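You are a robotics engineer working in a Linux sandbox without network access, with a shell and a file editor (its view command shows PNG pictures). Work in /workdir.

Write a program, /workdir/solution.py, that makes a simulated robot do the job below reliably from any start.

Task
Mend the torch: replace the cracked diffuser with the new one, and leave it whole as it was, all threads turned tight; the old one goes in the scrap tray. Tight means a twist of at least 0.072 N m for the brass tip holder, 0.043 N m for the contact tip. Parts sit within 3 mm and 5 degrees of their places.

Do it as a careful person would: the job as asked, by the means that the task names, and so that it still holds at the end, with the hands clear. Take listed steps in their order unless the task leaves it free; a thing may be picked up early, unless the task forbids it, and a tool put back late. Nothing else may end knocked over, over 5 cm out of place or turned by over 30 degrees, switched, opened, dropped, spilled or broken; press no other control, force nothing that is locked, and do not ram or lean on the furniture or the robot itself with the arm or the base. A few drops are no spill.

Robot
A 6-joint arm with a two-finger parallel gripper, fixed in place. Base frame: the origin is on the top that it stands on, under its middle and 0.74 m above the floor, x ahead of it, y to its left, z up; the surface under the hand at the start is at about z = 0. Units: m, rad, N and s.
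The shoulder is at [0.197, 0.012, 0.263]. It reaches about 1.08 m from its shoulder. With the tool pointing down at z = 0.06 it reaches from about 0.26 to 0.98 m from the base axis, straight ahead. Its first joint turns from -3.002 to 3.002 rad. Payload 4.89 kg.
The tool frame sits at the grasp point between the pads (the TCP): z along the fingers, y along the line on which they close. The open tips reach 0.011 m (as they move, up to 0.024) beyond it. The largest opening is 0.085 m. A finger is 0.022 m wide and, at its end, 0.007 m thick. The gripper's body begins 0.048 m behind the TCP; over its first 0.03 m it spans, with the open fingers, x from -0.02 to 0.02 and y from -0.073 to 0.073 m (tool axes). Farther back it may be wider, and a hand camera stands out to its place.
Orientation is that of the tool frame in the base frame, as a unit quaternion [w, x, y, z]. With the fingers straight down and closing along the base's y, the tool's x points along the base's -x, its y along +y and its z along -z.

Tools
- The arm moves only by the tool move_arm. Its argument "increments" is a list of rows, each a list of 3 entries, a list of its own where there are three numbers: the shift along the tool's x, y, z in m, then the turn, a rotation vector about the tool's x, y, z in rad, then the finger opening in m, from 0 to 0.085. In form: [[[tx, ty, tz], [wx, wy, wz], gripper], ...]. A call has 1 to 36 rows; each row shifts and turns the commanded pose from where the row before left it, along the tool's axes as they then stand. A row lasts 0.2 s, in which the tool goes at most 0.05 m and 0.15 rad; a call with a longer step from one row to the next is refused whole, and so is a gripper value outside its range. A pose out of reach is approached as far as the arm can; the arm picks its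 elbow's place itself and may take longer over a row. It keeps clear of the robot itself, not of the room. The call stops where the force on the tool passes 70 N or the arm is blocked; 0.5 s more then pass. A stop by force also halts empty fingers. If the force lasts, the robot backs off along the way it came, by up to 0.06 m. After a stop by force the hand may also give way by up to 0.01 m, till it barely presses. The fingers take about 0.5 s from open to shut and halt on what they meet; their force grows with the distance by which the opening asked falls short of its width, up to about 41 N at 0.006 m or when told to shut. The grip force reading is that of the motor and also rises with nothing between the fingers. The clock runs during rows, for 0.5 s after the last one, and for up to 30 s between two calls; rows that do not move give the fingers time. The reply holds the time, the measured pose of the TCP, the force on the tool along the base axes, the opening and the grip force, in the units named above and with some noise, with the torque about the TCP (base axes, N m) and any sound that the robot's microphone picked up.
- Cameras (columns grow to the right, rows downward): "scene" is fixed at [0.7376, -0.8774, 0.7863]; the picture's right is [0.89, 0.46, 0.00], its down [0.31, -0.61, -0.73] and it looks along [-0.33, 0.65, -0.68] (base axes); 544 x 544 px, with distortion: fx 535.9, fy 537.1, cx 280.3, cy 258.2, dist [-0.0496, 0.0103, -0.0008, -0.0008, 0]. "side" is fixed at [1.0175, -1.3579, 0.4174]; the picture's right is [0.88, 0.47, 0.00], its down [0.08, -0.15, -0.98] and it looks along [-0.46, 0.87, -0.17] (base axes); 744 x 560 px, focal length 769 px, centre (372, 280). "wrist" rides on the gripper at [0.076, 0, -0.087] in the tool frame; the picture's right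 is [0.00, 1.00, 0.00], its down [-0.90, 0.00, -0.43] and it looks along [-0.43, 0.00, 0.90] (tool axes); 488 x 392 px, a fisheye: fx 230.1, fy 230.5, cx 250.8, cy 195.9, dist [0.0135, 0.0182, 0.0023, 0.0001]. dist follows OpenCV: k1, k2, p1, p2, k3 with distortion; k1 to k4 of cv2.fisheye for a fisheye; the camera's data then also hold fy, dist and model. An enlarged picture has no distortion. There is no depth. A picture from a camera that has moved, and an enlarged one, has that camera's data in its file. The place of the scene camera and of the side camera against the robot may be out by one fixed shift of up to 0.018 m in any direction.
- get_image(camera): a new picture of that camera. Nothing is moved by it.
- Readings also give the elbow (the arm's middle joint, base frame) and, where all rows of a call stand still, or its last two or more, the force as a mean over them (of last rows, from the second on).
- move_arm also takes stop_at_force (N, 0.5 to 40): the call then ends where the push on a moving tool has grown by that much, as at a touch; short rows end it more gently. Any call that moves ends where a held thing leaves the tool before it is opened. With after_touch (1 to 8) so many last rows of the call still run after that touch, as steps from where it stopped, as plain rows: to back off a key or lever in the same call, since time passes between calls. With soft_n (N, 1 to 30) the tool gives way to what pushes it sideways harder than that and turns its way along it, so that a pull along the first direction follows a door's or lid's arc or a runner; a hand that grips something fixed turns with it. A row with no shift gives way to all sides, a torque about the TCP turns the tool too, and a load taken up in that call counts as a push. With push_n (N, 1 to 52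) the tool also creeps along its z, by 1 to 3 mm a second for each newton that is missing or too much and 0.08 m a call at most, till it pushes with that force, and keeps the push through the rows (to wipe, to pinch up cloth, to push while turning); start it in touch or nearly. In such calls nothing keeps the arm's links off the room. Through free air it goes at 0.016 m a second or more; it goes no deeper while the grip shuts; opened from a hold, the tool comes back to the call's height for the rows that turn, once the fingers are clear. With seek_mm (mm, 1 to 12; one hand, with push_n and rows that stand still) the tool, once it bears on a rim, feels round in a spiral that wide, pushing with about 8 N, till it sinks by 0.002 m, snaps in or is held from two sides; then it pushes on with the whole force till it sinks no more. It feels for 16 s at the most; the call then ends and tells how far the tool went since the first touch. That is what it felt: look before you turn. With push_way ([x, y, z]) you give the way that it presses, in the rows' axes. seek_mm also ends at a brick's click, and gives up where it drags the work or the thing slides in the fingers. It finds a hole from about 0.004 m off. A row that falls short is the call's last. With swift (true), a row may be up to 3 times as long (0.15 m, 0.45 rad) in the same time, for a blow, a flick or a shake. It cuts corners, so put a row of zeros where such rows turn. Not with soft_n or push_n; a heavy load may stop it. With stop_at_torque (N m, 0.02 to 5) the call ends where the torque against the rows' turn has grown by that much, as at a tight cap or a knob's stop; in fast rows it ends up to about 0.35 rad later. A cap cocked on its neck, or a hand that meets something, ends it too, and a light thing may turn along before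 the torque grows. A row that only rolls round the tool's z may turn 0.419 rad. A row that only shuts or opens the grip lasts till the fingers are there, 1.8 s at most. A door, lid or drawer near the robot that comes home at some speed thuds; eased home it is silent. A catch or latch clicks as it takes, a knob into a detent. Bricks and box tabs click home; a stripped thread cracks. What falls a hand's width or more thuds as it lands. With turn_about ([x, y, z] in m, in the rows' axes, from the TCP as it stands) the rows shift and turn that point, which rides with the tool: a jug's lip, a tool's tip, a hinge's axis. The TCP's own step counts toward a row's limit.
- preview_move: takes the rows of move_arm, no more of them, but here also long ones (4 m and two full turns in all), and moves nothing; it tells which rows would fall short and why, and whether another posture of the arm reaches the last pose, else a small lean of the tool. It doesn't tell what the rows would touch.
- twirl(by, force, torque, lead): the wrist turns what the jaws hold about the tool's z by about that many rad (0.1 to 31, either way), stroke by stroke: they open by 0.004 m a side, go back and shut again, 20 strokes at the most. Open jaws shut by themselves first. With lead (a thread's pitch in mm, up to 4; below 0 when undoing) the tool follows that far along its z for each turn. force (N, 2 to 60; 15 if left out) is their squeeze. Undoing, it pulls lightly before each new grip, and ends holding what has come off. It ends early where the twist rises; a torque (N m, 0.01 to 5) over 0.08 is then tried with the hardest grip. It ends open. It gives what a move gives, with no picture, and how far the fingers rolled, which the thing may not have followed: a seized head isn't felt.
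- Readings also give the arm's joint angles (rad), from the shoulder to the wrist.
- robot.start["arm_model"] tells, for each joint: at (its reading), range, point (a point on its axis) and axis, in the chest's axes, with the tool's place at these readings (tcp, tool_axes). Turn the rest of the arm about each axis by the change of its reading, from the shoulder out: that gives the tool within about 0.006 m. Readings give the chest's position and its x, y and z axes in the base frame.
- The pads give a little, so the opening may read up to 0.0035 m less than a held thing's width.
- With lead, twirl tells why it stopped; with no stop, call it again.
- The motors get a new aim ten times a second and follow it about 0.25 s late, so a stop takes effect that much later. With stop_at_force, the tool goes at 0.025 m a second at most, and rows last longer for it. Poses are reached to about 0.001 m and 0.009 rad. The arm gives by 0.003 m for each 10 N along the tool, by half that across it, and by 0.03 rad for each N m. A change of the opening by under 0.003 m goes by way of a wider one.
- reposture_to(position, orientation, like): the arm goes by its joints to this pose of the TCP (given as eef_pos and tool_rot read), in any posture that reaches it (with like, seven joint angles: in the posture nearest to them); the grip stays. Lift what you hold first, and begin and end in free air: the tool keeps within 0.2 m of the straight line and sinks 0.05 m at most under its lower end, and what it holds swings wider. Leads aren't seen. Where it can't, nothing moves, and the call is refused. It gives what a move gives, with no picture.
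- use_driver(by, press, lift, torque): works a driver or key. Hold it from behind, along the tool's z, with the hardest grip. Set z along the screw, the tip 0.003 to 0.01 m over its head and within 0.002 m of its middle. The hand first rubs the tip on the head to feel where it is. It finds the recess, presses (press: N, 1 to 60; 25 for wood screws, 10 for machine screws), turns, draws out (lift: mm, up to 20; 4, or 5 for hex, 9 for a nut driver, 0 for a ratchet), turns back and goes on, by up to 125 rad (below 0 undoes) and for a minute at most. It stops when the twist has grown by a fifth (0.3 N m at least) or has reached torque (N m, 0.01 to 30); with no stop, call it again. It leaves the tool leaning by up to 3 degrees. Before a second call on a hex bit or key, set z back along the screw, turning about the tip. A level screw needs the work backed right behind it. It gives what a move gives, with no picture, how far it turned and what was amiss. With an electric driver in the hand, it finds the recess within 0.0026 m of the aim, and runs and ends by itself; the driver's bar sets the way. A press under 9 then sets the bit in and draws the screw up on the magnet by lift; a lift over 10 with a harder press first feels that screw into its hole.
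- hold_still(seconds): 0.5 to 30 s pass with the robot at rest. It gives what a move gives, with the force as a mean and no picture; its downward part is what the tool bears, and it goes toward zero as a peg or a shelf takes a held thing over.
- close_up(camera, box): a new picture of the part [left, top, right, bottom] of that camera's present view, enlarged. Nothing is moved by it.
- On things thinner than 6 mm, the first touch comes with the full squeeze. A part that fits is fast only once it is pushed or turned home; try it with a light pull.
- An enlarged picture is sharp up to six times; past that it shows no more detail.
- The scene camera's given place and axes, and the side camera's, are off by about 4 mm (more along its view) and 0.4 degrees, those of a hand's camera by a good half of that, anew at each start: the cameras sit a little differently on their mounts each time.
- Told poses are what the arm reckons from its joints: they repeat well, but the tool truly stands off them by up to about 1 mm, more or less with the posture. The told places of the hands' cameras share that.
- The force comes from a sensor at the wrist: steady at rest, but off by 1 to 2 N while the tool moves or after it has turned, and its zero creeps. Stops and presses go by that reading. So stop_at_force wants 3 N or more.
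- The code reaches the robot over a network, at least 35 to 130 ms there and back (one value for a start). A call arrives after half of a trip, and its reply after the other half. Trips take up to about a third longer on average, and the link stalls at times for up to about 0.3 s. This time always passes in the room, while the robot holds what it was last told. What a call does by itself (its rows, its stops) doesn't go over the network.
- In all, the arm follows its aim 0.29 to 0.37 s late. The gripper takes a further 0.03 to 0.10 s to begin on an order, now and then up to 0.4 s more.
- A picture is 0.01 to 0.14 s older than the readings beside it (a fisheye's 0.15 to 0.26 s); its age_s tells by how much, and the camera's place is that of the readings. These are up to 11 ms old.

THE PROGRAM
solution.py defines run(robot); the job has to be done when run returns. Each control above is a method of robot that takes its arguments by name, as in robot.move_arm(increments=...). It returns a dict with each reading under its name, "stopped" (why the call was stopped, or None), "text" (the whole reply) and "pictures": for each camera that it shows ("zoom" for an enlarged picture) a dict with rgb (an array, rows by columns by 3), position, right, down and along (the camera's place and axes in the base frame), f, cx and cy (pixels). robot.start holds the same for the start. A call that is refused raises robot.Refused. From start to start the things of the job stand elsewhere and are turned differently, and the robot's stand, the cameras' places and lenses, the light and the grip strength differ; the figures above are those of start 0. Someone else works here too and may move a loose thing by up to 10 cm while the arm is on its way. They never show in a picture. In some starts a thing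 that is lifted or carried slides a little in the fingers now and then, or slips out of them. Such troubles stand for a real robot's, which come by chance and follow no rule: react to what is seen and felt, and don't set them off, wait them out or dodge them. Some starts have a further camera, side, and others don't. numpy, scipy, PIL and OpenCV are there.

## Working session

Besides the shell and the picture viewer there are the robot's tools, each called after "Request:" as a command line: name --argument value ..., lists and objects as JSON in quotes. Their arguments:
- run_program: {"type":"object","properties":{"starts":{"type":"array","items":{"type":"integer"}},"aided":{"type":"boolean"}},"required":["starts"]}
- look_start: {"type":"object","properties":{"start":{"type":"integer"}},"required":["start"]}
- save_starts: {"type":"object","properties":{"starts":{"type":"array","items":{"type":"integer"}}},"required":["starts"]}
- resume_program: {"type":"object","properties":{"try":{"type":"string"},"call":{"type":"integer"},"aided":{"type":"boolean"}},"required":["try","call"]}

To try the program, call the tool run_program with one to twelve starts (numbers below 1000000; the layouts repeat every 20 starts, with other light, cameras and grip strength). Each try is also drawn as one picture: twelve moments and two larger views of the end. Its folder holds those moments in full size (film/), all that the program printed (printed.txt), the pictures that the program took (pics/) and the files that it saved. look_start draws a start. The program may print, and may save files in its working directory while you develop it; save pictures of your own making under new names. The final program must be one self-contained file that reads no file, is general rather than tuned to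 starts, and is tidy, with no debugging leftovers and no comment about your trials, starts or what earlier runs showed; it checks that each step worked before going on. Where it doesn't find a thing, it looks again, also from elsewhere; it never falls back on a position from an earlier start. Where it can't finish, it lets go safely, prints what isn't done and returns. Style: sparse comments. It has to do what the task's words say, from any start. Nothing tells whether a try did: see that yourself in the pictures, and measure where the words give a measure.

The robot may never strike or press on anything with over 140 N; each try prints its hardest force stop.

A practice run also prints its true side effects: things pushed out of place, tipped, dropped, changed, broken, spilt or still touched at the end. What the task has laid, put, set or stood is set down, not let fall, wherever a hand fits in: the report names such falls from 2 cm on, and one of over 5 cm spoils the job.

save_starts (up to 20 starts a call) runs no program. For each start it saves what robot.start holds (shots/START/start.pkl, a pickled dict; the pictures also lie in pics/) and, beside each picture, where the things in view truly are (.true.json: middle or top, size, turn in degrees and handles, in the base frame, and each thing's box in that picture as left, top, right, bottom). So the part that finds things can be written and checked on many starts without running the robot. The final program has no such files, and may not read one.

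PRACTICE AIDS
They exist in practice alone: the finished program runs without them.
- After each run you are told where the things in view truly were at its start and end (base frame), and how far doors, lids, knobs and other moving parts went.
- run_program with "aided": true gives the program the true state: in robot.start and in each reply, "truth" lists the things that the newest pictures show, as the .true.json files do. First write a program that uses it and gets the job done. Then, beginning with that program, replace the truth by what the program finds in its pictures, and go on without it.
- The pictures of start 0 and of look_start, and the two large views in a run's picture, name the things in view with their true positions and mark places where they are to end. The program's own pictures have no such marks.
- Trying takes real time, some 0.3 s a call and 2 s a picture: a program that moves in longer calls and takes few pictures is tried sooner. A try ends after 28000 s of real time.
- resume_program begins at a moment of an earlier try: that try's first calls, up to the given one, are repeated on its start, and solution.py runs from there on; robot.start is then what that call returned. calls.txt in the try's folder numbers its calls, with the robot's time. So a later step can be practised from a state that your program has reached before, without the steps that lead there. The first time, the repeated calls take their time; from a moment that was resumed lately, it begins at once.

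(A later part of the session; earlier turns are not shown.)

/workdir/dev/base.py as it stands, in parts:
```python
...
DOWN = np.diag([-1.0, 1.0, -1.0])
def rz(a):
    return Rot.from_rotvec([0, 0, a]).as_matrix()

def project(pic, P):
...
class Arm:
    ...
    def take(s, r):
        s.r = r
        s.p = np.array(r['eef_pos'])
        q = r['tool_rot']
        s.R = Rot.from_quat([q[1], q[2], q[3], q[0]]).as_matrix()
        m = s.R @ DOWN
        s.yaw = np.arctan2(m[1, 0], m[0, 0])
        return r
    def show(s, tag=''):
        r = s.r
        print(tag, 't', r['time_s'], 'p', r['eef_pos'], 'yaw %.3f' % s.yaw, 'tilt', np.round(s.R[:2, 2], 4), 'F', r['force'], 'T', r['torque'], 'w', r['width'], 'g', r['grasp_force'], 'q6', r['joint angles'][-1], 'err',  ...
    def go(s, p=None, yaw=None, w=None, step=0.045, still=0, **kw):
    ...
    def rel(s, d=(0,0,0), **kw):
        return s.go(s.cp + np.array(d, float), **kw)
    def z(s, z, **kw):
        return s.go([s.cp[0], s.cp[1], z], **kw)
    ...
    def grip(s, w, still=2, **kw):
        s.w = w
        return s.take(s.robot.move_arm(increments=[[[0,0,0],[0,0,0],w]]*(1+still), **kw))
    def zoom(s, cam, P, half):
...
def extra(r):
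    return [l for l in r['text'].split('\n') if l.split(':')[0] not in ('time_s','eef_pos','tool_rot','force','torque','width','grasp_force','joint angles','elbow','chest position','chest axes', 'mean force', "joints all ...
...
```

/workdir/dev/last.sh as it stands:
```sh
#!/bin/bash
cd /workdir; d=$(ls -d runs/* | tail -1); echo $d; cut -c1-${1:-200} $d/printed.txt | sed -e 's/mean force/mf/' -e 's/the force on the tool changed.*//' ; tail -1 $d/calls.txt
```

```bash
cd /workdir; dev/last.sh 330
```

```text
runs/011_start0
got t 188.8 p [0.5273, -0.1693, 0.0278] yaw -0.784 tilt [-0.0018  0.0008] F [1.6, 3.1, -2.5] T [-0.37, 0.24, 0.04] w 0.0191 g 40.7 q6 0.162 err [ 0.3 -0.3 -0.2] stop False | ['mf: [1.84, 3.11, -2.62]']
over t 195.4 p [0.4848, -0.2509, 0.1749] yaw 0.784 tilt [-0.0008  0.0018] F [0.6, -1.0, -0.1] T [0.15, 0.08, -0.01] w 0.0191 g 40.8 q6 -1.592 err [ 0.3  0.1 -0.1] stop False | ['mf: [0.34, -0.98, -0.31]']
on t 198.2 p [0.4847, -0.2509, 0.1324] yaw 0.784 tilt [-0.0008  0.0018] F [-0.8, -0.4, 1.0] T [0.09, -0.07, 0.01] w 0.0191 g 41.0 q6 -1.592 err [ 0.2  0.1 -0. ] stop True | ["stopped in row 2: 
got t 207.1 p [0.3399, -0.43, 0.0253] yaw 0.784 tilt [-0.0008  0.0018] F [-0.8, -0.8, 0.7] T [0.12, -0.1, 0.02] w 0.0199 g 40.8 q6 -2.042 err [-0.1  0.  -0.4] stop False | ['mf: [-0.47, -0.37, 0.44]']
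over t 212.5 p [0.4845, -0.251, 0.1727] yaw 0.784 tilt [-0.0008  0.0018] F [-0.3, -0.1, 1.1] T [0.02, -0.04, 0.0] w 0.0199 g 40.8 q6 -1.593 err [ 0.   0.  -0.3] stop False | ['mf: [-0.2, -0.19, 0.38]']
on t 214.5 p [0.4841, -0.2511, 0.1501] yaw 0.784 tilt [-0.0008  0.0018] F [-0.1, -0.4, -0.3] T [0.02, -0.02, 0.01] w 0.0199 g 40.6 q6 -1.593 err [-0.4 -0.1 -0. ] stop True | ["stopped in row 1: 
   truth [('diffuser', [0.485, -0.251, 0.115], -2.0, 0), ('insulator ring', [0.485, -0.251, 0.129], -45.0, 0), ('spatter guard', [0.36, -0.34, 0.013], -45.0, 0), ('brass tip holder', [0.42, -0.42, 0.011], -45.0, 0), ('contact tip', [0.42, -0.42, 0.031], -45.0, 0), ('copper nozzle', [0.33, -0.25, 0.046], -45.0, 0)]
got t 222.8 p [0.4194, -0.4197, 0.0257] yaw 0.784 tilt [-0.0008  0.0018] F [-0.5, 0.6, -0.7] T [-0.05, -0.05, 0.0] w 0.016 g 40.6 q6 -1.892 err [-0.6  0.3  0. ] stop False | ['mf: [-0.36, 0.56, -0.9]']
over t 229.3 p [0.484, -0.2509, 0.173] yaw 1.827 tilt [-0.0028 -0.0004] F [-0.9, -2.7, -0.3] T [0.35, -0.14, -0.02] w 0.016 g 40.8 q6 -2.635 err [-0.5  0.1  0. ] stop False | ['mf: [-0.5, -2.49, -0.19]']
on t 230.8 p [0.4845, -0.2508, 0.1636] yaw 1.827 tilt [ 0. -0.] F [-0.2, 0.2, 1.0] T [-0.07, -0.08, 0.02] w 0.016 g 40.7 q6 -2.635 err [ 0.   0.2 -0. ] stop True | ["stopped in row 1: 
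   truth [('brass tip holder', [0.484, -0.251, 0.149], 15.0, 0)]
[(np.float64(0.79), 0.1634, 1.3, 0.03, []), (np.float64(-0.26), 0.1632, 2.0, 0.03, []), (np.float64(-1.31), 0.163, 0.6, 0.03, []), (np.float64(-2.36), 0.1628, 2.2, 0.04, []), (np.float64(2.88), 0.1626, 0.2, 0.0, [])]
   truth [('brass tip holder', [0.484, -0.251, 0.148], 75.0, 0)]
pull t 240.1 p [0.4846, -0.2509, 0.1626] yaw 2.879 tilt [ 0.002  -0.0003] F [-0.3, -0.3, -0.5] T [0.04, 0.0, 0.01] w 0.016 g 40.8 q6 2.595 err [0.1 0.1 0. ] stop True | ["stopped in row 1: 
grip t 247.6 p [0.4844, -0.2511, 0.1624] yaw 1.829 tilt [-0.0056 -0.0007] F [-5.8, -10.7, 5.5] T [1.32, -0.65, -0.12] w 0.016 g 41.4 q6 -2.635 err [-0.1 -0.1 -0.2] stop False | ['mf: [-5.63, -10.43, 5.74]']
[(np.float64(0.78), 0.1621, 2.1, 0.03, []), (np.float64(-0.26), 0.1619, 1.1, 0.04, []), (np.float64(-1.31), 0.1618, 2.2, 0.03, []), (np.float64(-2.36), 0.1616, -0.9, 0.03, []), (np.float64(2.88), 0.1614, -0.3, 0.02, [])]
   truth [('brass tip holder', [0.484, -0.251, 0.147], 135.0, 0)]
pull t 256.9 p [0.4845, -0.2509, 0.1614] yaw 2.883 tilt [ 0.0017 -0.0022] F [0.3, 0.0, -0.1] T [0.02, 0.07, -0.01] w 0.016 g 40.8 q6 2.592 err [0.  0.1 0. ] stop True | ["stopped in row 1: 
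grip t 264.4 p [0.4844, -0.251, 0.1611] yaw 1.832 tilt [-0.0032  0.0024] F [-5.6, -11.3, 6.3] T [1.36, -0.54, -0.13] w 0.016 g 40.5 q6 -2.642 err [-0.1  0.  -0.3] stop False | ['mf: [-5.14, -11.09, 6.06]']
[(np.float64(0.79), 0.1608, 2.2, 0.03, []), (np.float64(-0.26), 0.1606, 1.1, 0.05, []), (np.float64(-1.31), 0.1605, 0.9, 0.02, []), (np.float64(-2.36), 0.1603, -1.1, 0.02, []), (np.float64(2.88), 0.1601, 0.5, 0.03, [])]
   truth [('brass tip holder', [0.484, -0.251, 0.146], -164.0, 0)]
pull t 273.6 p [0.4844, -0.2509, 0.1601] yaw 2.883 tilt [-0.002   0.0003] F [-0.3, 0.2, 0.2] T [-0.03, 0.0, -0.01] w 0.016 g 40.9 q6 2.592 err [-0.1  0.1  0. ] stop True | ["stopped in row 1: 
grip t 281.2 p [0.4846, -0.251, 0.1595] yaw 1.832 tilt [-0.0028 -0.0004] F [-5.5, -9.9, 5.9] T [1.18, -0.64, -0.13] w 0.016 g 41.1 q6 -2.641 err [ 0.1  0.  -0.6] stop False | ['mf: [-5.21, -9.89, 6.01]']
[(np.float64(0.79), 0.1593, 1.4, 0.03, []), (np.float64(-0.26), 0.1591, 0.6, 0.04, []), (np.float64(-1.31), 0.1589, 2.5, 0.05, []), (np.float64(-2.36), 0.1589, -0.5, 0.01, []), (np.float64(2.88), 0.1587, -0.8, 0.03, [])]
   truth [('brass tip holder', [0.484, -0.251, 0.145], -105.0, 0)]
pull t 290.4 p [0.4846, -0.251, 0.1587] yaw 2.881 tilt [-0.0003 -0.002 ] F [0.3, -0.3, 0.3] T [0.0, 0.05, 0.0] w 0.016 g 40.8 q6 2.594 err [0.1 0.  0. ] stop True | ["stopped in row 1: 
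grip t 298.1 p [0.4844, -0.251, 0.1585] yaw 1.836 tilt [-0.0044  0.0008] F [-5.4, -10.0, 6.3] T [1.19, -0.46, -0.12] w 0.016 g 40.3 q6 -2.644 err [-0.1  0.  -0.2] stop False | ['mf: [-4.82, -9.88, 6.6]']
[(np.float64(0.79), 0.1583, 1.7, 0.03, []), (np.float64(-0.26), 0.1581, 0.3, 0.05, []), (np.float64(-1.31), 0.1579, 1.7, 0.04, []), (np.float64(-2.35), 0.1576, -0.5, 0.08, []), (np.float64(-2.66), 0.1576, 0.2, -0.17, ['stopped in row 3: the torque grew by the amount asked; the commanded pose is now the measured one'])]
   truth [('brass tip holder', [0.484, -0.251, 0.144], 0.0, 0)]
end t 305.7 p [0.4843, -0.251, 0.1576] yaw -2.657 tilt [ 0.0005 -0.0019] F [0.0, 0.2, 0.2] T [-0.06, 0.01, -0.17] w 0.016 g 40.0 q6 1.847 err [-0.2  0.   0.4] stop True | ['stopped in row 3: the torque grew by the amount asked; the commanded pose is now the measured one']
198 305.9 s close_up
```

```bash
cd /workdir/dev; cat > e7.py <<'EOF'
def run(robot):
    a = Arm(robot)
    x, y = 0.4845, -0.2510
    a.cyaw = a.yaw
    names = ('brass tip holder', 'contact tip', 'insulator ring', 'diffuser', 'spatter guard', 'copper nozzle')
    out=[]
    a.w = 0
    for k in range(4):
        a.go(yaw=a.cyaw-0.03); out.append(a.r['torque'][2])
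    a.grip(0.03); print(out, a.r['torque'])
    a.go([x,y,0.22]); a.go(yaw=0.785)
    def fetch(p, z, w, zup):
        a.go([p[0], p[1], a.cp[2]], w=w); a.z(z, still=2); a.grip(0); a.show('got'); a.z(zup); a.go([x, y, zup], still=2)
    fetch((0.3605, -0.34), 0.030, 0.036, 0.225)
    a.z(0.212, still=2); a.show('over'); a.z(0.155, stop_at_force=5); a.show('on'); a.grip(0.034); a.z(0.27)
    fetch((0.3298, -0.2502), 0.071, 0.045, 0.275)
    a.z(0.255, still=2); a.show('over'); a.z(0.150, stop_at_force=5); a.show('on')
    for k in range(10):
        a.rel([0,0,-0.0015]); print(a.cp[2], a.p[2], a.r['force'], extra(a.r))
        if a.r['force'][2] > 25: break
    a.z(a.p[2]); a.z(a.p[2]+0.005, stop_at_force=5); a.show('pull')
    a.grip(0.045); a.z(0.23)
    a.zoom('side', [x,y,0.14], 0.06); a.zoom('wrist', [x,y,0.18], 0.02)
EOF
cat base.py e7.py > ../solution.py
```

```text
(no output)
```

Request:
resume_program --try "011_start0" --call 198 --aided true

```text
start 0: the program ran to its end; ended at 362 s after 41 calls; force stops 0; side effects: none; picture: runs/012_start0/film.png
truly, at the start (base frame, m): diffuser middle [0.567, -0.261, 0.01], turned -96.0 degrees; copper nozzle middle [0.484, -0.251, 0.135], turned -45.0 degrees; scrap top [0.607, -0.409, 0.004], turned -128.0 degrees
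truly, at the end (base frame, m): spatter guard middle [0.485, -0.251, 0.158], turned -45.0 degrees; contact tip middle [0.484, -0.251, 0.164], turned -3.0 degrees; copper nozzle middle [0.485, -0.251, 0.137], turned -45.0 degrees; cracked diffuser middle [0.608, -0.409, 0.014], turned -43.0 degrees; scrap top [0.607, -0.409, 0.004], turned -128.0 degrees; scrap tray middle [0.607, -0.409, 0.014], turned -128.0 degrees; leaflet middle [0.668, -0.05, 0.133], turned -25.0 degrees
[0.16, 0.18, 0.22, 0.21] [-0.05, 0.0, 0.0]
got t 320.6 p [0.3613, -0.3418, 0.03] yaw 0.797 tilt [0.0029 0.0034] F [-2.7, -6.6, 4.0] T [0.82, -0.41, -0.09] w 0.0215 g 40.9 q6 -1.946 err [ 0.8 -1.8  0. ] stop False | ['mean force: [-2.91, -6.92, 4.38]']
over t 325.8 p [0.4843, -0.251, 0.2123] yaw 0.797 tilt [0.0021 0.0052] F [-3.4, -6.9, 4.6] T [0.87, -0.5, -0.07] w 0.0215 g 40.9 q6 -1.609 err [-0.2  0.   0.3] stop False | ['mean force: [-3.13, -7.17, 4.2]']
on t 328.4 p [0.4844, -0.251, 0.1749] yaw 0.797 tilt [0.0021 0.0052] F [-0.2, 0.1, 0.9] T [-0.02, 0.04, -0.02] w 0.0215 g 41.2 q6 -1.607 err [-0.1  0.  -0. ] stop True | ["stopped in row 2: the force on the tool changed by as much as was asked; the commanded pose now lies on the row's line, as far along as the tool got"]
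got t 336.8 p [0.3297, -0.2513, 0.0708] yaw 0.797 tilt [0.0029 0.0034] F [0.1, 0.5, 0.3] T [-0.06, 0.02, -0.02] w 0.0277 g 41.0 q6 -1.922 err [-0.1 -1.1 -0.2] stop False | ['mean force: [0.1, 0.28, 0.47]']
over t 341.9 p [0.4841, -0.2505, 0.255] yaw 0.797 tilt [0.0029 0.0034] F [0.6, 0.1, -1.2] T [-0.02, 0.09, -0.02] w 0.0277 g 40.5 q6 -1.607 err [-0.4  0.5  0. ] stop False | ['mean force: [0.55, -0.14, -1.48]']
on t 346.4 p [0.4842, -0.2512, 0.1695] yaw 0.795 tilt [-0.0034  0.0029] F [0.2, -0.6, -4.3] T [0.02, 0.06, 0.0] w 0.0277 g 40.2 q6 -1.606 err [-0.3 -0.2 -0. ] stop True | ["stopped in row 3: the force on the tool changed by as much as was asked; the commanded pose now lies on the row's line, as far along as the tool got"]
0.1680000000016286 0.1697 [-0.3, 0.2, -0.4] []
0.1665000000016286 0.1695 [-0.2, 0.0, 2.1] []
0.1650000000016286 0.1672 [-0.3, -0.5, 2.5] []
0.1635000000016286 0.1665 [-0.5, 0.0, 3.7] []
0.1620000000016286 0.1661 [-1.1, 0.6, 5.3] []
0.1605000000016286 0.1652 [-1.1, 0.6, 7.3] []
0.1590000000016286 0.1644 [-1.3, 0.3, 9.5] []
0.1575000000016286 0.1638 [-2.0, 1.1, 12.2] []
0.15600000000162859 0.1622 [-5.5, -0.7, 12.1] []
0.15450000000162858 0.1609 [-5.1, -2.2, 12.8] ['heard: snap']
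pull t 358.4 p [0.4843, -0.2515, 0.1614] yaw 0.795 tilt [-0.0008  0.0018] F [-1.1, -0.5, 1.4] T [0.02, -0.01, -0.01] w 0.0277 g 40.6 q6 -1.607 err [-0.2 -0.5  0. ] stop True | ["stopped in row 1: the force on the tool changed by as much as was asked; the commanded pose now lies on the row's line, as far along as the tool got"]
```

```bash
cd /workdir/dev; cat >> base.py <<'EOF'
def absolute(a, p, yaw):
    R = rz(yaw) @ DOWN
    q = Rot.from_matrix(R).as_quat()
    a.take(a.robot.reposture_to(position=[float(v) for v in p], orientation=[q[3], q[0], q[1], q[2]], like=a.r['joint angles']))
    a.cp, a.cR, a.cyaw = np.array(p, float), R, yaw
EOF
cat > e8.py <<'EOF'
def run(robot):
    a = Arm(robot)
    x, y = 0.4845, -0.2510
    a.w = 0.036
    a.show('start')
    absolute(a, [x, y, 0.22], 0.785); a.show('abs')
    a.go([0.3605, -0.34, 0.22]); a.show('over'); a.z(0.030, still=2); a.grip(0); a.show('got')
    a.grip(0.036); a.go(yaw=0.785-np.pi/2); a.grip(0); a.show('got'); a.z(0.225); a.go([x, y, 0.225]); a.go(yaw=0.785)
    a.z(0.18, still=2); a.show('over')
    for dx, dy in [(0,0),(.3,0),(.6,0),(.9,0),(1.2,0),(-.3,0),(-.6,0),(-.9,0),(-1.2,0),(0,.4),(0,.8),(0,1.2),(0,-.4),(0,-.8),(0,-1.2),(0,0)]:
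        a.go([x+dx/1000, y+dy/1000, 0.19]); a.z(0.179); p = a.p.copy()
        a.z(0.158, stop_at_force=4, step=0.004)
        print(dx, dy, np.round((p[:2]-[x,y])*1000,1), np.round((a.p[:2]-[x,y])*1000,1), a.p[2], a.r['force'])
        a.z(0.19, step=0.01)
    print('steps')
    for d in ([.2,0,0],[0,.2,0]):
        out = []
        for sg in [1]*5+[-1]*10+[1]*5:
            a.rel(np.array(d)*sg/1000); out.append(tuple(np.round((a.p-a.cp)*1000,1)[:2].tolist()))
        print(out)
EOF
cat base.py e8.py > ../solution.py
```

```text
(no output)
```

Request:
resume_program --try "012_start0" --call 205 --aided true

```text
start 0: the program ran to its end; ended at 447 s after 115 calls; force stops 0; side effects: th guard is still touched; picture: runs/013_start0/film.png
truly, at the start (base frame, m): diffuser middle [0.567, -0.261, 0.01], turned -96.0 degrees; copper nozzle middle [0.484, -0.251, 0.135], turned -45.0 degrees; scrap top [0.607, -0.409, 0.004], turned -128.0 degrees
truly, at the end (base frame, m): diffuser middle [0.485, -0.251, 0.115], turned -3.0 degrees; insulator ring middle [0.485, -0.251, 0.129], turned -46.0 degrees; spatter guard middle [0.484, -0.251, 0.173], turned 45.0 degrees; brass tip holder middle [0.484, -0.251, 0.144], turned -3.0 degrees; contact tip middle [0.484, -0.251, 0.164], turned -3.0 degrees; copper nozzle middle [0.33, -0.25, 0.046], turned -45.0 degrees; cracked diffuser middle [0.608, -0.409, 0.014], turned -43.0 degrees; scrap top [0.607, -0.409, 0.004], turned -128.0 degrees; scrap tray middle [0.607, -0.409, 0.014], turned -128.0 degrees; leaflet middle [0.668, -0.05, 0.133], turned -25.0 degrees
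yaw 0.795 tilt [0.0029 0.0034] F [-3.3, -7.2, 3.5] T [0.92, -0.49, -0.08] w 0.03 g 0.0 q6 -1.607 err [0. 0. 0.] stop False | []
abs t 316.3 p [0.4846, -0.2508, 0.2196] yaw 0.788 tilt [0.0022 0.0052] F [-3.3, -7.2, 3.8] T [0.91, -0.48, -0.08] w 0.03 g 0.0 q6 -1.599 err [ 0.1  0.2 -0.4] stop False | []
over t 317.9 p [0.3598, -0.3401, 0.2198] yaw 0.788 tilt [0.0029 0.0034] F [-2.1, -7.0, 4.1] T [0.88, -0.32, -0.07] w 0.0359 g 0.2 q6 -1.937 err [-0.7 -0.1 -0.2] stop False | []
got t 321.6 p [0.36, -0.3399, 0.0302] yaw 0.789 tilt [0.0018 0.0008] F [-3.2, -7.2, 4.2] T [0.92, -0.47, -0.07] w 0.0215 g 40.7 q6 -1.936 err [-0.5  0.1  0.2] stop False | ['mean force: [-3.0, -7.09, 4.16]']
got t 326.5 p [0.3599, -0.3398, 0.0302] yaw -0.789 tilt [ 0.0018 -0.0008] F [-1.4, -2.4, 1.7] T [0.29, -0.22, -0.02] w 0.0215 g 40.9 q6 -0.358 err [-0.6  0.2  0.2] stop False | ['mean force: [-1.27, -2.52, 1.78]']
over t 333.2 p [0.4843, -0.2503, 0.1801] yaw 0.781 tilt [0.0011 0.0026] F [-3.2, -7.4, 4.2] T [0.95, -0.5, -0.08] w 0.0215 g 41.2 q6 -1.592 err [-0.2  0.7  0.1] stop False | ['mean force: [-3.1, -7.43, 4.01]']
0 0 [0.1 0.5] [0.2 0. ] 0.1748 [-0.4, 1.4, 0.1]
0.3 0 [-0.1  0.4] [0.2 0. ] 0.1749 [-0.8, 0.1, 0.3]
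0.6 0 [0.4 0. ] [ 0.1 -0.1] 0.1747 [-0.6, -0.4, 0.3]
0.9 0 [0.5 0.3] [0.3 0.1] 0.1748 [-1.2, -0.4, 0.5]
1.2 0 [ 0.7 -0.2] [0.1 0.1] 0.1748 [-0.6, 0.5, 1.4]
-0.3 0 [0. 0.] [ 0.3 -0.3] 0.175 [0.0, 0.5, 0.4]
-0.6 0 [-0.4  0.2] [-0.1 -0.1] 0.163 [-0.5, -0.4, 0.4]
-0.9 0 [-0.8 -0.1] [-0.2 -0.1] 0.1749 [-0.1, 0.1, -0.4]
-1.2 0 [-0.8 -0.1] [-0.7 -0.2] 0.1748 [0.6, -0.7, 1.2]
0 0.4 [0.  0.4] [0.3 0.1] 0.1748 [-1.0, 0.0, 0.4]
0 0.8 [-0.1  0.7] [0.  0.3] 0.1749 [-0.8, 0.5, 1.6]
0 1.2 [-0.4  1. ] [-0.1  0.4] 0.1747 [-0.1, -0.5, 0.2]
0 -0.4 [-0.1 -0.1] [ 0.  -0.3] 0.1747 [0.0, 1.0, 0.0]
0 -0.8 [ 0.2 -0.3] [ 0.  -0.5] 0.1747 [-0.5, 0.5, 0.8]
0 -1.2 [-0.1 -0.7] [-0.2 -0.2] 0.178 [-0.4, 1.2, -0.9]
0 0 [-0.1 -0.4] [ 0.  -0.3] 0.1748 [0.0, -0.2, 0.1]
steps
[(-0.4, -0.3), (-0.6, -0.3), (-0.8, -0.3), (-0.2, 0.2), (-0.4, 0.2), (-0.2, 0.2), (0.0, 0.2), (0.2, 0.2), (-0.5, -0.1), (-0.3, -0.1), (-0.1, -0.1), (0.1, -0.1), (0.3, -0.1), (0.5, -0.1), (0.7, -0.1), (0.5, -0.1), (0.3, -0.1), (0.1, -0.1), (-0.1, -0.1), (-0.3, -0.1)]
[(-0.3, -0.3), (-0.3, -0.5), (-0.3, -0.7), (-0.3, -0.9), (-0.3, -1.1), (-0.3, -0.9), (-0.3, -0.7), (-0.3, -0.5), (-0.3, -0.3), (-0.3, -0.1), (-0.3, 0.1), (-0.3, 0.3), (-0.3, 0.5), (-0.3, 0.7), (0.5, -0.0), (0.4, -0.2), (0.4, -0.4), (-0.2, 0.3), (-0.2, 0.0), (-0.2, -0.2)]
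```

```bash
cd /workdir; dev/last.sh 190 | head -8
```

```text
runs/013_start0
start t 315.2 p [0.4846, -0.2507, 0.2197] yaw 0.795 tilt [0.0029 0.0034] F [-3.3, -7.2, 3.5] T [0.92, -0.49, -0.08] w 0.03 g 0.0 q6 -1.607 err [0. 0. 0.] stop False | []
abs t 316.3 p [0.4846, -0.2508, 0.2196] yaw 0.788 tilt [0.0022 0.0052] F [-3.3, -7.2, 3.8] T [0.91, -0.48, -0.08] w 0.03 g 0.0 q6 -1.599 err [ 0.1  0.2 -0.4] stop False | []
over t 317.9 p [0.3598, -0.3401, 0.2198] yaw 0.788 tilt [0.0029 0.0034] F [-2.1, -7.0, 4.1] T [0.88, -0.32, -0.07] w 0.0359 g 0.2 q6 -1.937 err [-0.7 -0.1 -0.2] stop False | []
got t 321.6 p [0.36, -0.3399, 0.0302] yaw 0.789 tilt [0.0018 0.0008] F [-3.2, -7.2, 4.2] T [0.92, -0.47, -0.07] w 0.0215 g 40.7 q6 -1.936 err [-0.5  0.1  0.2] stop False | ['mf: [-3.
got t 326.5 p [0.3599, -0.3398, 0.0302] yaw -0.789 tilt [ 0.0018 -0.0008] F [-1.4, -2.4, 1.7] T [0.29, -0.22, -0.02] w 0.0215 g 40.9 q6 -0.358 err [-0.6  0.2  0.2] stop False | ['mf:
over t 333.2 p [0.4843, -0.2503, 0.1801] yaw 0.781 tilt [0.0011 0.0026] F [-3.2, -7.4, 4.2] T [0.95, -0.5, -0.08] w 0.0215 g 41.2 q6 -1.592 err [-0.2  0.7  0.1] stop False | ['mf: [-
0 0 [0.1 0.5] [0.2 0. ] 0.1748 [-0.4, 1.4, 0.1]
```

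```bash
cd /workdir/dev; cat > e9.py <<'EOF'
def run(robot):
    a = Arm(robot)
    x, y = 0.4845, -0.2510
    a.w = 0.0
    a.cp = np.array([x, y, 0.19]); a.cyaw = 0.785; a.cR = rz(0.785) @ DOWN
    def path(pts):
        rows = []
        for p, yaw in pts:
            R2 = rz(yaw) @ DOWN
            rows.append([(a.cR.T @ (p - a.cp)).tolist(), Rot.from_matrix(a.cR.T @ R2).as_rotvec().tolist(), a.w])
            a.cp, a.cR, a.cyaw = np.array(p), R2, yaw
        a.take(robot.move_arm(increments=rows))
    offs = [(0,0),(.6,0),(-1.2,0),(0,.8),(0,-.8)]
    for mode in ('twist', 'circle', 'both'):
        for dx, dy in offs:
            a.go([x+dx/1000, y+dy/1000, 0.19], yaw=0.785); a.z(0.179)
            a.z(0.158, stop_at_force=4, step=0.004)
            z0 = a.p[2]; out = [z0]
            c = a.cp + [0,0,-0.002]
            for r in (0.0008, 0.0014, 0.002):
                if a.p[2] < 0.1735: break
                t = np.arange(1, 25)*2*np.pi/12
                rr = 0 if mode == 'twist' else r
                am = 0 if mode == 'circle' else 0.25
                path([(c + [rr*np.cos(u), rr*np.sin(u), 0], 0.785 + am*np.sin(u*0.75)*(u<4*np.pi*0.99)*min(1,(4*np.pi-u)/1.5)) for u in t] + [(c, 0.785)])
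                out.append((a.p[2], a.r['force'][2]))
            a.z(0.158, stop_at_force=4, step=0.004)
            print(mode, dx, dy, np.round(out[0],4), [(float(np.round(q[0],4)), q[1]) for q in out[1:]], a.p[2])
            a.z(0.19, step=0.01)
EOF
cat base.py e9.py > ../solution.py; tail -1 ../runs/013_start0/calls.txt
```

```text
320 446.7 s move_arm
```

Request:
resume_program --try "013_start0" --call 280 --aided true

```text
start 0: the program ran to its end; ended at 609 s after 94 calls; force stops 0; side effects: th guard is still touched; picture: runs/014_start0/film.png
truly, at the start (base frame, m): diffuser middle [0.567, -0.261, 0.01], turned -96.0 degrees; copper nozzle middle [0.484, -0.251, 0.135], turned -45.0 degrees; scrap top [0.607, -0.409, 0.004], turned -128.0 degrees
truly, at the end (base frame, m): diffuser middle [0.485, -0.251, 0.115], turned -3.0 degrees; insulator ring middle [0.485, -0.251, 0.129], turned -46.0 degrees; spatter guard middle [0.483, -0.252, 0.174], turned 45.0 degrees; brass tip holder middle [0.484, -0.251, 0.144], turned -3.0 degrees; contact tip middle [0.484, -0.251, 0.164], turned -3.0 degrees; copper nozzle middle [0.33, -0.25, 0.046], turned -45.0 degrees; cracked diffuser middle [0.608, -0.409, 0.014], turned -43.0 degrees; scrap top [0.607, -0.409, 0.004], turned -128.0 degrees; scrap tray middle [0.607, -0.409, 0.014], turned -128.0 degrees; leaflet middle [0.668, -0.05, 0.133], turned -25.0 degrees
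twist 0 0 0.1749 [(0.1724, -0.5)] 0.1628
twist 0.6 0 0.1747 [(0.1724, 0.0)] 0.1628
twist -1.2 0 0.1748 [(0.1729, -0.9)] 0.1705
twist 0 0.8 0.1627 [] 0.1627
twist 0 -0.8 0.1748 [(0.1727, 0.4)] 0.1626
circle 0 0 0.1628 [] 0.1628
circle 0.6 0 0.1746 [(0.1746, 5.9), (0.1746, 5.4), (0.1745, 5.7)] 0.1746
circle -1.2 0 0.1765 [(0.1753, -0.7), (0.1752, -1.0), (0.1751, -0.9)] 0.1749
circle 0 0.8 0.1683 [] 0.1625
circle 0 -0.8 0.1746 [(0.1745, 4.9), (0.1721, -0.7)] 0.1638
both 0 0 0.1747 [(0.1721, -1.0)] 0.1627
both 0.6 0 0.1746 [(0.1722, -0.5)] 0.1627
both -1.2 0 0.1761 [(0.1746, -0.2), (0.1746, -1.1), (0.1744, -0.2)] 0.1744
both 0 0.8 0.1744 [(0.1727, -0.2)] 0.1627
both 0 -0.8 0.1744 [(0.1723, -1.7)] 0.1713
```

```bash
cd /workdir/dev; cat > e10.py <<'EOF'
LOG = []
def run(robot):
    try: flow(robot)
    finally: pickle.dump(LOG, open('log.pkl', 'wb'))
def flow(robot):
    a = Arm(robot)
    def tr(r): return {t['name']: t for t in r.get('truth', [])}
    def rec(tag, P=None, half=0.03):
        if P is None:
            r = robot.get_image(camera='wrist'); pic = r['pictures']['wrist']
        else:
            pic = dict(a.cams['wrist'])
            pic['position'] = a.p + a.R @ [0.076, 0, -0.087]
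            pic['right'], pic['down'], pic['along'] = a.R @ [0,1,0], a.R @ [-0.9028,0,-0.43], a.R @ [-0.43,0,0.9028]
            u, v = project(pic, P); h = half / np.linalg.norm(np.array(P) - pic['position']) * pic['f']
            r = robot.close_up(camera='wrist', box=[int(u-h), int(v-h), int(u+h), int(v+h)]); pic = r['pictures']['zoom']
        LOG.append(dict(tag=tag, pic=pic, p=a.p.copy(), R=a.R.copy(), truth=tr(r), w=a.r['width']))
        return tr(r)
    T = tr(robot.start)
    x, y = T['copper nozzle']['centre'][:2]; ty = np.radians(T['copper nozzle']['yaw'])
    az = np.arctan2(y, x) - 0.33
    a.go([a.cp[0], a.cp[1], max(0.38, a.cp[2])]); a.go([x, y, 0.38], yaw=az+np.pi/2, still=1); T.update(rec('survey'))
    a.z(0.26, still=1); rec('cal', [x,y,0.18], 0.022)
    a.z(0.212, still=1); rec('cal', [x,y,0.18], 0.022)
    a.go(yaw=az-np.pi/2, still=1); rec('cal', [x,y,0.18], 0.022)
    a.z(0.26, still=1); rec('cal', [x,y,0.18], 0.022)
    a.z(0.38, still=1); T.update(rec('survey'))
    yaw = ty + np.pi/2; yaw += np.round((az - yaw)/(np.pi/3))*np.pi/3
    busy = [(np.array([x,y]), 0.13), (np.array(T['diffuser']['centre'][:2]), 0.12), (np.array(T['scrap']['top'][:2]), 0.16)]
    front = np.array([np.sin(ty), -np.cos(ty)])
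    def spot():
        c = [np.array([x,y]) + front*f + np.array([np.cos(ty), np.sin(ty)])*s for f in np.arange(0.08,0.22,0.02) for s in np.arange(-0.2,0.3,0.02)]
        c = [p for p in c if all(np.linalg.norm(p-q) > r for q, r in busy) and np.linalg.norm(p) > 0.36]
        p = min(c, key=lambda p: np.linalg.norm(p-[x,y])); busy.append((p, 0.11)); return p
    def held(tag, name, zoff):
        t = rec(tag + ':' + name, a.p + [0,0,-0.01], 0.04).get(name)
        print(tag, name, 'w', a.r['width'], None if t is None else (np.round((np.array(t['centre'])-a.p)*1000), t['tilt']), extra(a.r))
    parks = {}
    for name, z, up, foot, top in [('copper nozzle', .160, .275, .089, .092), ('spatter guard', .163, .225, .133, .026), ('brass tip holder', .1585, .2, .133, .047), ('insulator ring', .1505, .2, .125, .008), ('cracked diffuser', .135, .2, .105, .02)]:
        a.go([x, y, 0.25], yaw=yaw, w=0.042); a.z(z, still=1); a.grip(0, still=0)
        if name == 'brass tip holder':
            zz = z
            a.grip(0.026, still=0); a.go(yaw=yaw-2*np.pi/3)
            for k in range(7):
                a.z(zz); a.grip(0, still=0); zz += 0.00125*4/6
                a.z(zz+0.0005); a.go(yaw=yaw+2*np.pi/3)
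                if not a.z(zz+0.006, stop_at_force=5)['stopped']: break
                a.z(zz); a.grip(0.026, still=0); a.go(yaw=yaw-2*np.pi/3)
            a.z(0.19); a.go(yaw=yaw)
        a.z(up, step=0.01); held('lift', name, 0)
        p = np.array(T['scrap']['top'][:2]) if name == 'cracked diffuser' else spot()
        a.go([p[0], p[1], max(up, 0.22)]); 
        if a.r['stopped']: print('STOP', extra(a.r))
        a.z(z-foot+0.025); held('low', name, 0)
        a.z(z-foot-0.005, stop_at_force=3); zs = a.p[2]; print('set', name, round(zs - (z-foot), 4))
        a.grip(0.05 if name != 'cracked diffuser' else 0.035, still=0); a.z(top+0.045, still=1); rec('hover:'+name, [p[0], p[1], top/2], 0.025+top/4)
        parks[name] = (p, zs, top); a.z(0.25)
    a.z(0.38); a.go([x, y, 0.38], still=1); rec('parked')
    for name in ('insulator ring', 'brass tip holder', 'spatter guard', 'copper nozzle'):
        p, zs, top = parks[name]
        a.go([p[0], p[1], 0.25], w=0.05); a.z(top+0.045, still=3); t = rec('hover:'+name, [p[0], p[1], top/2], 0.025+top/4).get(name)
        if t is None or np.linalg.norm(t['centre'][:2]-p) > 0.005: print('MOVED', name, t); a.z(0.25); continue
        a.z(zs, stop_at_force=5); a.grip(0, still=0); rec('got:'+name, a.p+[0,0,-0.01], 0.04); a.z(0.28); a.go([x, y, 0.28]); held('back', name, 0)
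        a.go([p[0], p[1], 0.28]); a.z(zs+0.02); a.z(zs-0.005, stop_at_force=3); print('set', name, round(a.p[2]-zs, 4)); a.grip(0.05, still=0); a.z(0.25)
    d = T['diffuser']['centre']
    a.z(0.3); a.go([d[0], d[1], 0.3]); a.z(0.22, still=1); rec('high:diffuser', d, 0.04)
EOF
cat base.py e10.py > ../solution.py
```

```text
(no output)
```

Request:
run_program --starts '[1,2,3,4,5,6,7,8,9,10,11,12]' --aided true

```text
start 1: the program crashed; ended at 0 s after 1 calls; force stops 0; side effects: none; picture: runs/015_start1/film.png
truly, at the start (base frame, m): diffuser middle [0.487, -0.438, 0.01], turned 94.0 degrees; contact tip middle [0.378, -0.428, 0.164], turned -45.0 degrees; copper nozzle middle [0.378, -0.428, 0.135], turned -45.0 degrees; scrap top [0.547, -0.58, 0.004], turned 136.0 degrees
truly, at the end (base frame, m): diffuser middle [0.487, -0.438, 0.01], turned 94.0 degrees; contact tip middle [0.378, -0.428, 0.164], turned -45.0 degrees; copper nozzle middle [0.378, -0.428, 0.135], turned -45.0 degrees; scrap top [0.547, -0.58, 0.004], turned 136.0 degrees
Traceback (most recent call last):
  File "solution.py", line 111, in run
    try: flow(robot)
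         ~~~~^^^^^^^
  File "solution.py", line 130, in flow
    a.go([a.cp[0], a.cp[1], max(0.38, a.cp[2])]); a.go([x, y, 0.38], yaw=az+np.pi/2, still=1); T.update(rec('survey'))
    ~~~~^^^^^^^^^^^^^^^^^^^^^^^^^^^^^^^^^^^^^^^^
  File "solution.py", line 64, in go
    s.take(s.robot.move_arm(increments=rows[i:i+36], **kw))
           ~~~~~~~~~~~~~~~~^^^^^^^^^^^^^^^^^^^^^^^^^^^^^^^
Refused: 0.0851 is not a number from 0 to 0.085

start 2: the program crashed; ended at 0 s after 1 calls; force stops 0; side effects: none; picture: runs/015_start2/film.png
truly, at the start (base frame, m): diffuser middle [0.369, -0.253, 0.01], turned -110.0 degrees; spatter guard middle [0.378, -0.357, 0.146], turned -45.0 degrees; contact tip middle [0.378, -0.357, 0.164], turned -45.0 degrees; copper nozzle middle [0.378, -0.357, 0.135], turned -45.0 degrees; scrap top [0.52, -0.445, 0.004], turned 139.0 degrees; leaflet middle [0.58, -0.113, 0.133], turned -44.0 degrees
truly, at the end (base frame, m): diffuser middle [0.369, -0.253, 0.01], turned -110.0 degrees; spatter guard middle [0.378, -0.357, 0.146], turned -45.0 degrees; contact tip middle [0.378, -0.357, 0.164], turned -45.0 degrees; copper nozzle middle [0.378, -0.357, 0.135], turned -45.0 degrees; scrap top [0.52, -0.445, 0.004], turned 139.0 degrees; leaflet middle [0.58, -0.113, 0.133], turned -44.0 degrees
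Traceback (most recent call last):
  File "solution.py", line 111, in run
    try: flow(robot)
         ~~~~^^^^^^^
  File "solution.py", line 130, in flow
    a.go([a.cp[0], a.cp[1], max(0.38, a.cp[2])]); a.go([x, y, 0.38], yaw=az+np.pi/2, still=1); T.update(rec('survey'))
    ~~~~^^^^^^^^^^^^^^^^^^^^^^^^^^^^^^^^^^^^^^^^
  File "solution.py", line 64, in go
    s.take(s.robot.move_arm(increments=rows[i:i+36], **kw))
           ~~~~~~~~~~~~~~~~^^^^^^^^^^^^^^^^^^^^^^^^^^^^^^^
Refused: 0.0852 is not a number from 0 to 0.085

start 3: the program crashed; ended at 0 s after 1 calls; force stops 0; side effects: none; picture: runs/015_start3/film.png
truly, at the start (base frame, m): diffuser middle [0.464, -0.622, 0.01], turned 0.0 degrees; spatter guard middle [0.343, -0.392, 0.146], turned -45.0 degrees; contact tip middle [0.343, -0.392, 0.164], turned -45.0 degrees; copper nozzle middle [0.343, -0.392, 0.135], turned -45.0 degrees; scrap top [0.462, -0.397, 0.004], turned 9.0 degrees; leaflet middle [0.62, -0.129, 0.133], turned -36.0 degrees
truly, at the end (base frame, m): diffuser middle [0.464, -0.622, 0.01], turned 0.0 degrees; spatter guard middle [0.343, -0.392, 0.146], turned -45.0 degrees; contact tip middle [0.343, -0.392, 0.164], turned -45.0 degrees; copper nozzle middle [0.343, -0.392, 0.135], turned -45.0 degrees; scrap top [0.462, -0.397, 0.004], turned 9.0 degrees; leaflet middle [0.62, -0.129, 0.133], turned -36.0 degrees
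Traceback (most recent call last):
  File "solution.py", line 111, in run
    try: flow(robot)
         ~~~~^^^^^^^
  File "solution.py", line 130, in flow
    a.go([a.cp[0], a.cp[1], max(0.38, a.cp[2])]); a.go([x, y, 0.38], yaw=az+np.pi/2, still=1); T.update(rec('survey'))
    ~~~~^^^^^^^^^^^^^^^^^^^^^^^^^^^^^^^^^^^^^^^^
  File "solution.py", line 64, in go
    s.take(s.robot.move_arm(increments=rows[i:i+36], **kw))
           ~~~~~~~~~~~~~~~~^^^^^^^^^^^^^^^^^^^^^^^^^^^^^^^
Refused: 0.0853 is not a number from 0 to 0.085

start 4: the program crashed; ended at 0 s after 1 calls; force stops 0; side effects: none; picture: runs/015_start4/film.png
truly, at the start (base frame, m): diffuser middle [0.57, -0.309, 0.01], turned 171.0 degrees; spatter guard middle [0.484, -0.322, 0.146], turned -45.0 degrees; contact tip middle [0.484, -0.322, 0.164], turned -45.0 degrees; copper nozzle middle [0.484, -0.322, 0.135], turned -45.0 degrees; scrap top [0.576, -0.499, 0.004], turned -172.0 degrees
truly, at the end (base frame, m): diffuser middle [0.57, -0.309, 0.01], turned 171.0 degrees; spatter guard middle [0.484, -0.322, 0.146], turned -45.0 degrees; contact tip middle [0.484, -0.322, 0.164], turned -45.0 degrees; copper nozzle middle [0.484, -0.322, 0.135], turned -45.0 degrees; scrap top [0.576, -0.499, 0.004], turned -172.0 degrees
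Traceback (most recent call last):
  File "solution.py", line 111, in run
    try: flow(robot)
         ~~~~^^^^^^^
  File "solution.py", line 130, in flow
    a.go([a.cp[0], a.cp[1], max(0.38, a.cp[2])]); a.go([x, y, 0.38], yaw=az+np.pi/2, still=1); T.update(rec('survey'))
    ~~~~^^^^^^^^^^^^^^^^^^^^^^^^^^^^^^^^^^^^^^^^
  File "solution.py", line 64, in go
    s.take(s.robot.move_arm(increments=rows[i:i+36], **kw))
           ~~~~~~~~~~~~~~~~^^^^^^^^^^^^^^^^^^^^^^^^^^^^^^^
Refused: 0.0851 is not a number from 0 to 0.085

start 5: the program crashed; ended at 0 s after 1 calls; force stops 0; side effects: none; picture: runs/015_start5/film.png
truly, at the start (base frame, m): diffuser middle [0.458, -0.335, 0.01], turned 27.0 degrees; spatter guard middle [0.414, -0.392, 0.146], turned -45.0 degrees; contact tip middle [0.414, -0.392, 0.164], turned -45.0 degrees; copper nozzle middle [0.414, -0.392, 0.135], turned -45.0 degrees; scrap top [0.393, -0.542, 0.004], turned 131.0 degrees; scrap tray middle [0.393, -0.542, 0.014], turned 131.0 degrees
truly, at the end (base frame, m): diffuser middle [0.458, -0.335, 0.01], turned 27.0 degrees; spatter guard middle [0.414, -0.392, 0.146], turned -45.0 degrees; contact tip middle [0.414, -0.392, 0.164], turned -45.0 degrees; copper nozzle middle [0.414, -0.392, 0.135], turned -45.0 degrees; scrap top [0.393, -0.542, 0.004], turned 131.0 degrees; scrap tray middle [0.393, -0.542, 0.014], turned 131.0 degrees
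Traceback (most recent call last):
  File "solution.py", line 111, in run
    try: flow(robot)
         ~~~~^^^^^^^
  File "solution.py", line 130, in flow
    a.go([a.cp[0], a.cp[1], max(0.38, a.cp[2])]); a.go([x, y, 0.38], yaw=az+np.pi/2, still=1); T.update(rec('survey'))
    ~~~~^^^^^^^^^^^^^^^^^^^^^^^^^^^^^^^^^^^^^^^^
  File "solution.py", line 64, in go
    s.take(s.robot.move_arm(increments=rows[i:i+36], **kw))
           ~~~~~~~~~~~~~~~~^^^^^^^^^^^^^^^^^^^^^^^^^^^^^^^
Refused: 0.0851 is not a number from 0 to 0.085

start 6: the program crashed; ended at 0 s after 1 calls; force stops 0; side effects: none; picture: runs/015_start6/film.png
truly, at the start (base frame, m): diffuser middle [0.384, -0.315, 0.01], turned 115.0 degrees; copper nozzle middle [0.449, -0.357, 0.135], turned -45.0 degrees; scrap top [0.629, -0.46, 0.004], turned -45.0 degrees
truly, at the end (base frame, m): diffuser middle [0.384, -0.315, 0.01], turned 115.0 degrees; copper nozzle middle [0.449, -0.357, 0.135], turned -45.0 degrees; scrap top [0.629, -0.46, 0.004], turned -45.0 degrees
Traceback (most recent call last):
  File "solution.py", line 111, in run
    try: flow(robot)
         ~~~~^^^^^^^
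  File "solution.py", line 130, in flow
    a.go([a.cp[0], a.cp[1], max(0.38, a.cp[2])]); a.go([x, y, 0.38], yaw=az+np.pi/2, still=1); T.update(rec('survey'))
    ~~~~^^^^^^^^^^^^^^^^^^^^^^^^^^^^^^^^^^^^^^^^
  File "solution.py", line 64, in go
    s.take(s.robot.move_arm(increments=rows[i:i+36], **kw))
           ~~~~~~~~~~~~~~~~^^^^^^^^^^^^^^^^^^^^^^^^^^^^^^^
Refused: 0.0851 is not a number from 0 to 0.085

start 7: the program crashed; ended at 0 s after 1 calls; force stops 0; side effects: none; picture: runs/015_start7/film.png
truly, at the start (base frame, m): diffuser middle [0.414, -0.392, 0.01], turned -99.0 degrees; spatter guard middle [0.414, -0.251, 0.146], turned -45.0 degrees; contact tip middle [0.414, -0.251, 0.164], turned -45.0 degrees; copper nozzle middle [0.414, -0.251, 0.135], turned -45.0 degrees; scrap top [0.547, -0.289, 0.004], turned -41.0 degrees; leaflet middle [0.614, 0.001, 0.133], turned -34.0 degrees; scrap tray middle [0.547, -0.289, 0.014], turned -41.0 degrees
truly, at the end (base frame, m): diffuser middle [0.414, -0.392, 0.01], turned -99.0 degrees; spatter guard middle [0.414, -0.251, 0.146], turned -45.0 degrees; contact tip middle [0.414, -0.251, 0.164], turned -45.0 degrees; copper nozzle middle [0.414, -0.251, 0.135], turned -45.0 degrees; scrap top [0.547, -0.289, 0.004], turned -41.0 degrees; leaflet middle [0.614, 0.001, 0.133], turned -34.0 degrees; scrap tray middle [0.547, -0.289, 0.014], turned -41.0 degrees
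Traceback (most recent call last):
  File "solution.py", line 111, in run
    try: flow(robot)
         ~~~~^^^^^^^
  File "solution.py", line 130, in flow
    a.go([a.cp[0], a.cp[1], max(0.38, a.cp[2])]); a.go([x, y, 0.38], yaw=az+np.pi/2, still=1); T.update(rec('survey'))
    ~~~~^^^^^^^^^^^^^^^^^^^^^^^^^^^^^^^^^^^^^^^^
  File "solution.py", line 64, in go
    s.take(s.robot.move_arm(increments=rows[i:i+36], **kw))
           ~~~~~~~~~~~~~~~~^^^^^^^^^^^^^^^^^^^^^^^^^^^^^^^
Refused: 0.0853 is not a number from 0 to 0.085

start 8: the program crashed; ended at 0 s after 1 calls; force stops 0; side effects: none; picture: runs/015_start8/film.png
truly, at the start (base frame, m): diffuser middle [0.614, 0.285, 0.01], turned 87.0 degrees; spatter guard middle [0.57, 0.165, 0.146], turned 0.0 degrees; contact tip middle [0.57, 0.165, 0.164], turned 0.0 degrees; copper nozzle middle [0.57, 0.165, 0.135], turned 0.0 degrees; scrap top [0.806, 0.105, 0.004], turned -118.0 degrees
truly, at the end (base frame, m): diffuser middle [0.614, 0.285, 0.01], turned 87.0 degrees; spatter guard middle [0.57, 0.165, 0.146], turned 0.0 degrees; contact tip middle [0.57, 0.165, 0.164], turned 0.0 degrees; copper nozzle middle [0.57, 0.165, 0.135], turned 0.0 degrees; scrap top [0.806, 0.105, 0.004], turned -118.0 degrees
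Traceback (most recent call last):
  File "solution.py", line 111, in run
    try: flow(robot)
         ~~~~^^^^^^^
  File "solution.py", line 130, in flow
    a.go([a.cp[0], a.cp[1], max(0.38, a.cp[2])]); a.go([x, y, 0.38], yaw=az+np.pi/2, still=1); T.update(rec('survey'))
    ~~~~^^^^^^^^^^^^^^^^^^^^^^^^^^^^^^^^^^^^^^^^
  File "solution.py", line 64, in go
    s.take(s.robot.move_arm(increments=rows[i:i+36], **kw))
           ~~~~~~~~~~~~~~~~^^^^^^^^^^^^^^^^^^^^^^^^^^^^^^^
Refused: 0.0852 is not a number from 0 to 0.085

start 9: the program crashed; ended at 0 s after 1 calls; force stops 0; side effects: none; picture: runs/015_start9/film.png
truly, at the start (base frame, m): diffuser middle [0.6, -0.359, 0.01], turned 86.0 degrees; contact tip middle [0.484, -0.322, 0.164], turned -45.0 degrees; copper nozzle middle [0.484, -0.322, 0.135], turned -45.0 degrees; scrap top [0.546, -0.532, 0.004], turned 56.0 degrees
truly, at the end (base frame, m): diffuser middle [0.6, -0.359, 0.01], turned 86.0 degrees; contact tip middle [0.484, -0.322, 0.164], turned -45.0 degrees; copper nozzle middle [0.484, -0.322, 0.135], turned -45.0 degrees; scrap top [0.546, -0.532, 0.004], turned 56.0 degrees
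Traceback (most recent call last):
  File "solution.py", line 111, in run
    try: flow(robot)
         ~~~~^^^^^^^
  File "solution.py", line 130, in flow
    a.go([a.cp[0], a.cp[1], max(0.38, a.cp[2])]); a.go([x, y, 0.38], yaw=az+np.pi/2, still=1); T.update(rec('survey'))
    ~~~~^^^^^^^^^^^^^^^^^^^^^^^^^^^^^^^^^^^^^^^^
  File "solution.py", line 64, in go
    s.take(s.robot.move_arm(increments=rows[i:i+36], **kw))
           ~~~~~~~~~~~~~~~~^^^^^^^^^^^^^^^^^^^^^^^^^^^^^^^
Refused: 0.0851 is not a number from 0 to 0.085

start 10: the program crashed; ended at 0 s after 1 calls; force stops 0; side effects: none; picture: runs/015_start10/film.png
truly, at the start (base frame, m): diffuser middle [0.45, -0.502, 0.01], turned -13.0 degrees; contact tip middle [0.414, -0.392, 0.164], turned -45.0 degrees; copper nozzle middle [0.414, -0.392, 0.135], turned -45.0 degrees; scrap top [0.548, -0.414, 0.004], turned -37.0 degrees
truly, at the end (base frame, m): diffuser middle [0.45, -0.502, 0.01], turned -13.0 degrees; contact tip middle [0.414, -0.392, 0.164], turned -45.0 degrees; copper nozzle middle [0.414, -0.392, 0.135], turned -45.0 degrees; scrap top [0.548, -0.414, 0.004], turned -37.0 degrees
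Traceback (most recent call last):
  File "solution.py", line 111, in run
    try: flow(robot)
         ~~~~^^^^^^^
  File "solution.py", line 130, in flow
    a.go([a.cp[0], a.cp[1], max(0.38, a.cp[2])]); a.go([x, y, 0.38], yaw=az+np.pi/2, still=1); T.update(rec('survey'))
    ~~~~^^^^^^^^^^^^^^^^^^^^^^^^^^^^^^^^^^^^^^^^
  File "solution.py", line 64, in go
    s.take(s.robot.move_arm(increments=rows[i:i+36], **kw))
           ~~~~~~~~~~~~~~~~^^^^^^^^^^^^^^^^^^^^^^^^^^^^^^^
Refused: 0.0851 is not a number from 0 to 0.085

start 11: the program crashed; ended at 0 s after 1 calls; force stops 0; side effects: none; picture: runs/015_start11/film.png
truly, at the start (base frame, m): diffuser middle [0.485, -0.546, 0.01], turned 135.0 degrees; contact tip middle [0.414, -0.392, 0.164], turned -45.0 degrees; copper nozzle middle [0.414, -0.392, 0.135], turned -45.0 degrees; scrap top [0.466, -0.325, 0.004], turned 146.0 degrees; leaflet middle [0.543, -0.099, 0.133], turned -48.0 degrees
truly, at the end (base frame, m): diffuser middle [0.485, -0.546, 0.01], turned 135.0 degrees; contact tip middle [0.414, -0.392, 0.164], turned -45.0 degrees; copper nozzle middle [0.414, -0.392, 0.135], turned -45.0 degrees; scrap top [0.466, -0.325, 0.004], turned 146.0 degrees; leaflet middle [0.543, -0.099, 0.133], turned -48.0 degrees
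Traceback (most recent call last):
  File "solution.py", line 111, in run
    try: flow(robot)
         ~~~~^^^^^^^
  File "solution.py", line 130, in flow
    a.go([a.cp[0], a.cp[1], max(0.38, a.cp[2])]); a.go([x, y, 0.38], yaw=az+np.pi/2, still=1); T.update(rec('survey'))
    ~~~~^^^^^^^^^^^^^^^^^^^^^^^^^^^^^^^^^^^^^^^^
  File "solution.py", line 64, in go
    s.take(s.robot.move_arm(increments=rows[i:i+36], **kw))
           ~~~~~~~~~~~~~~~~^^^^^^^^^^^^^^^^^^^^^^^^^^^^^^^
Refused: 0.0852 is not a number from 0 to 0.085

start 12: the program crashed; ended at 0 s after 1 calls; force stops 0; side effects: none; picture: runs/015_start12/film.png
truly, at the start (base frame, m): diffuser middle [0.38, -0.658, 0.01], turned -124.0 degrees; contact tip middle [0.378, -0.428, 0.164], turned -45.0 degrees; copper nozzle middle [0.378, -0.428, 0.135], turned -45.0 degrees; scrap top [0.485, -0.604, 0.004], turned 37.0 degrees; leaflet middle [0.663, -0.257, 0.133], turned -34.0 degrees
truly, at the end (base frame, m): diffuser middle [0.38, -0.658, 0.01], turned -124.0 degrees; contact tip middle [0.378, -0.428, 0.164], turned -45.0 degrees; copper nozzle middle [0.378, -0.428, 0.135], turned -45.0 degrees; scrap top [0.485, -0.604, 0.004], turned 37.0 degrees; leaflet middle [0.663, -0.257, 0.133], turned -34.0 degrees
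Traceback (most recent call last):
  File "solution.py", line 111, in run
    try: flow(robot)
         ~~~~^^^^^^^
  File "solution.py", line 130, in flow
    a.go([a.cp[0], a.cp[1], max(0.38, a.cp[2])]); a.go([x, y, 0.38], yaw=az+np.pi/2, still=1); T.update(rec('survey'))
    ~~~~^^^^^^^^^^^^^^^^^^^^^^^^^^^^^^^^^^^^^^^^
  File "solution.py", line 64, in go
    s.take(s.robot.move_arm(increments=rows[i:i+36], **kw))
           ~~~~~~~~~~~~~~~~^^^^^^^^^^^^^^^^^^^^^^^^^^^^^^^
Refused: 0.0853 is not a number from 0 to 0.085
```

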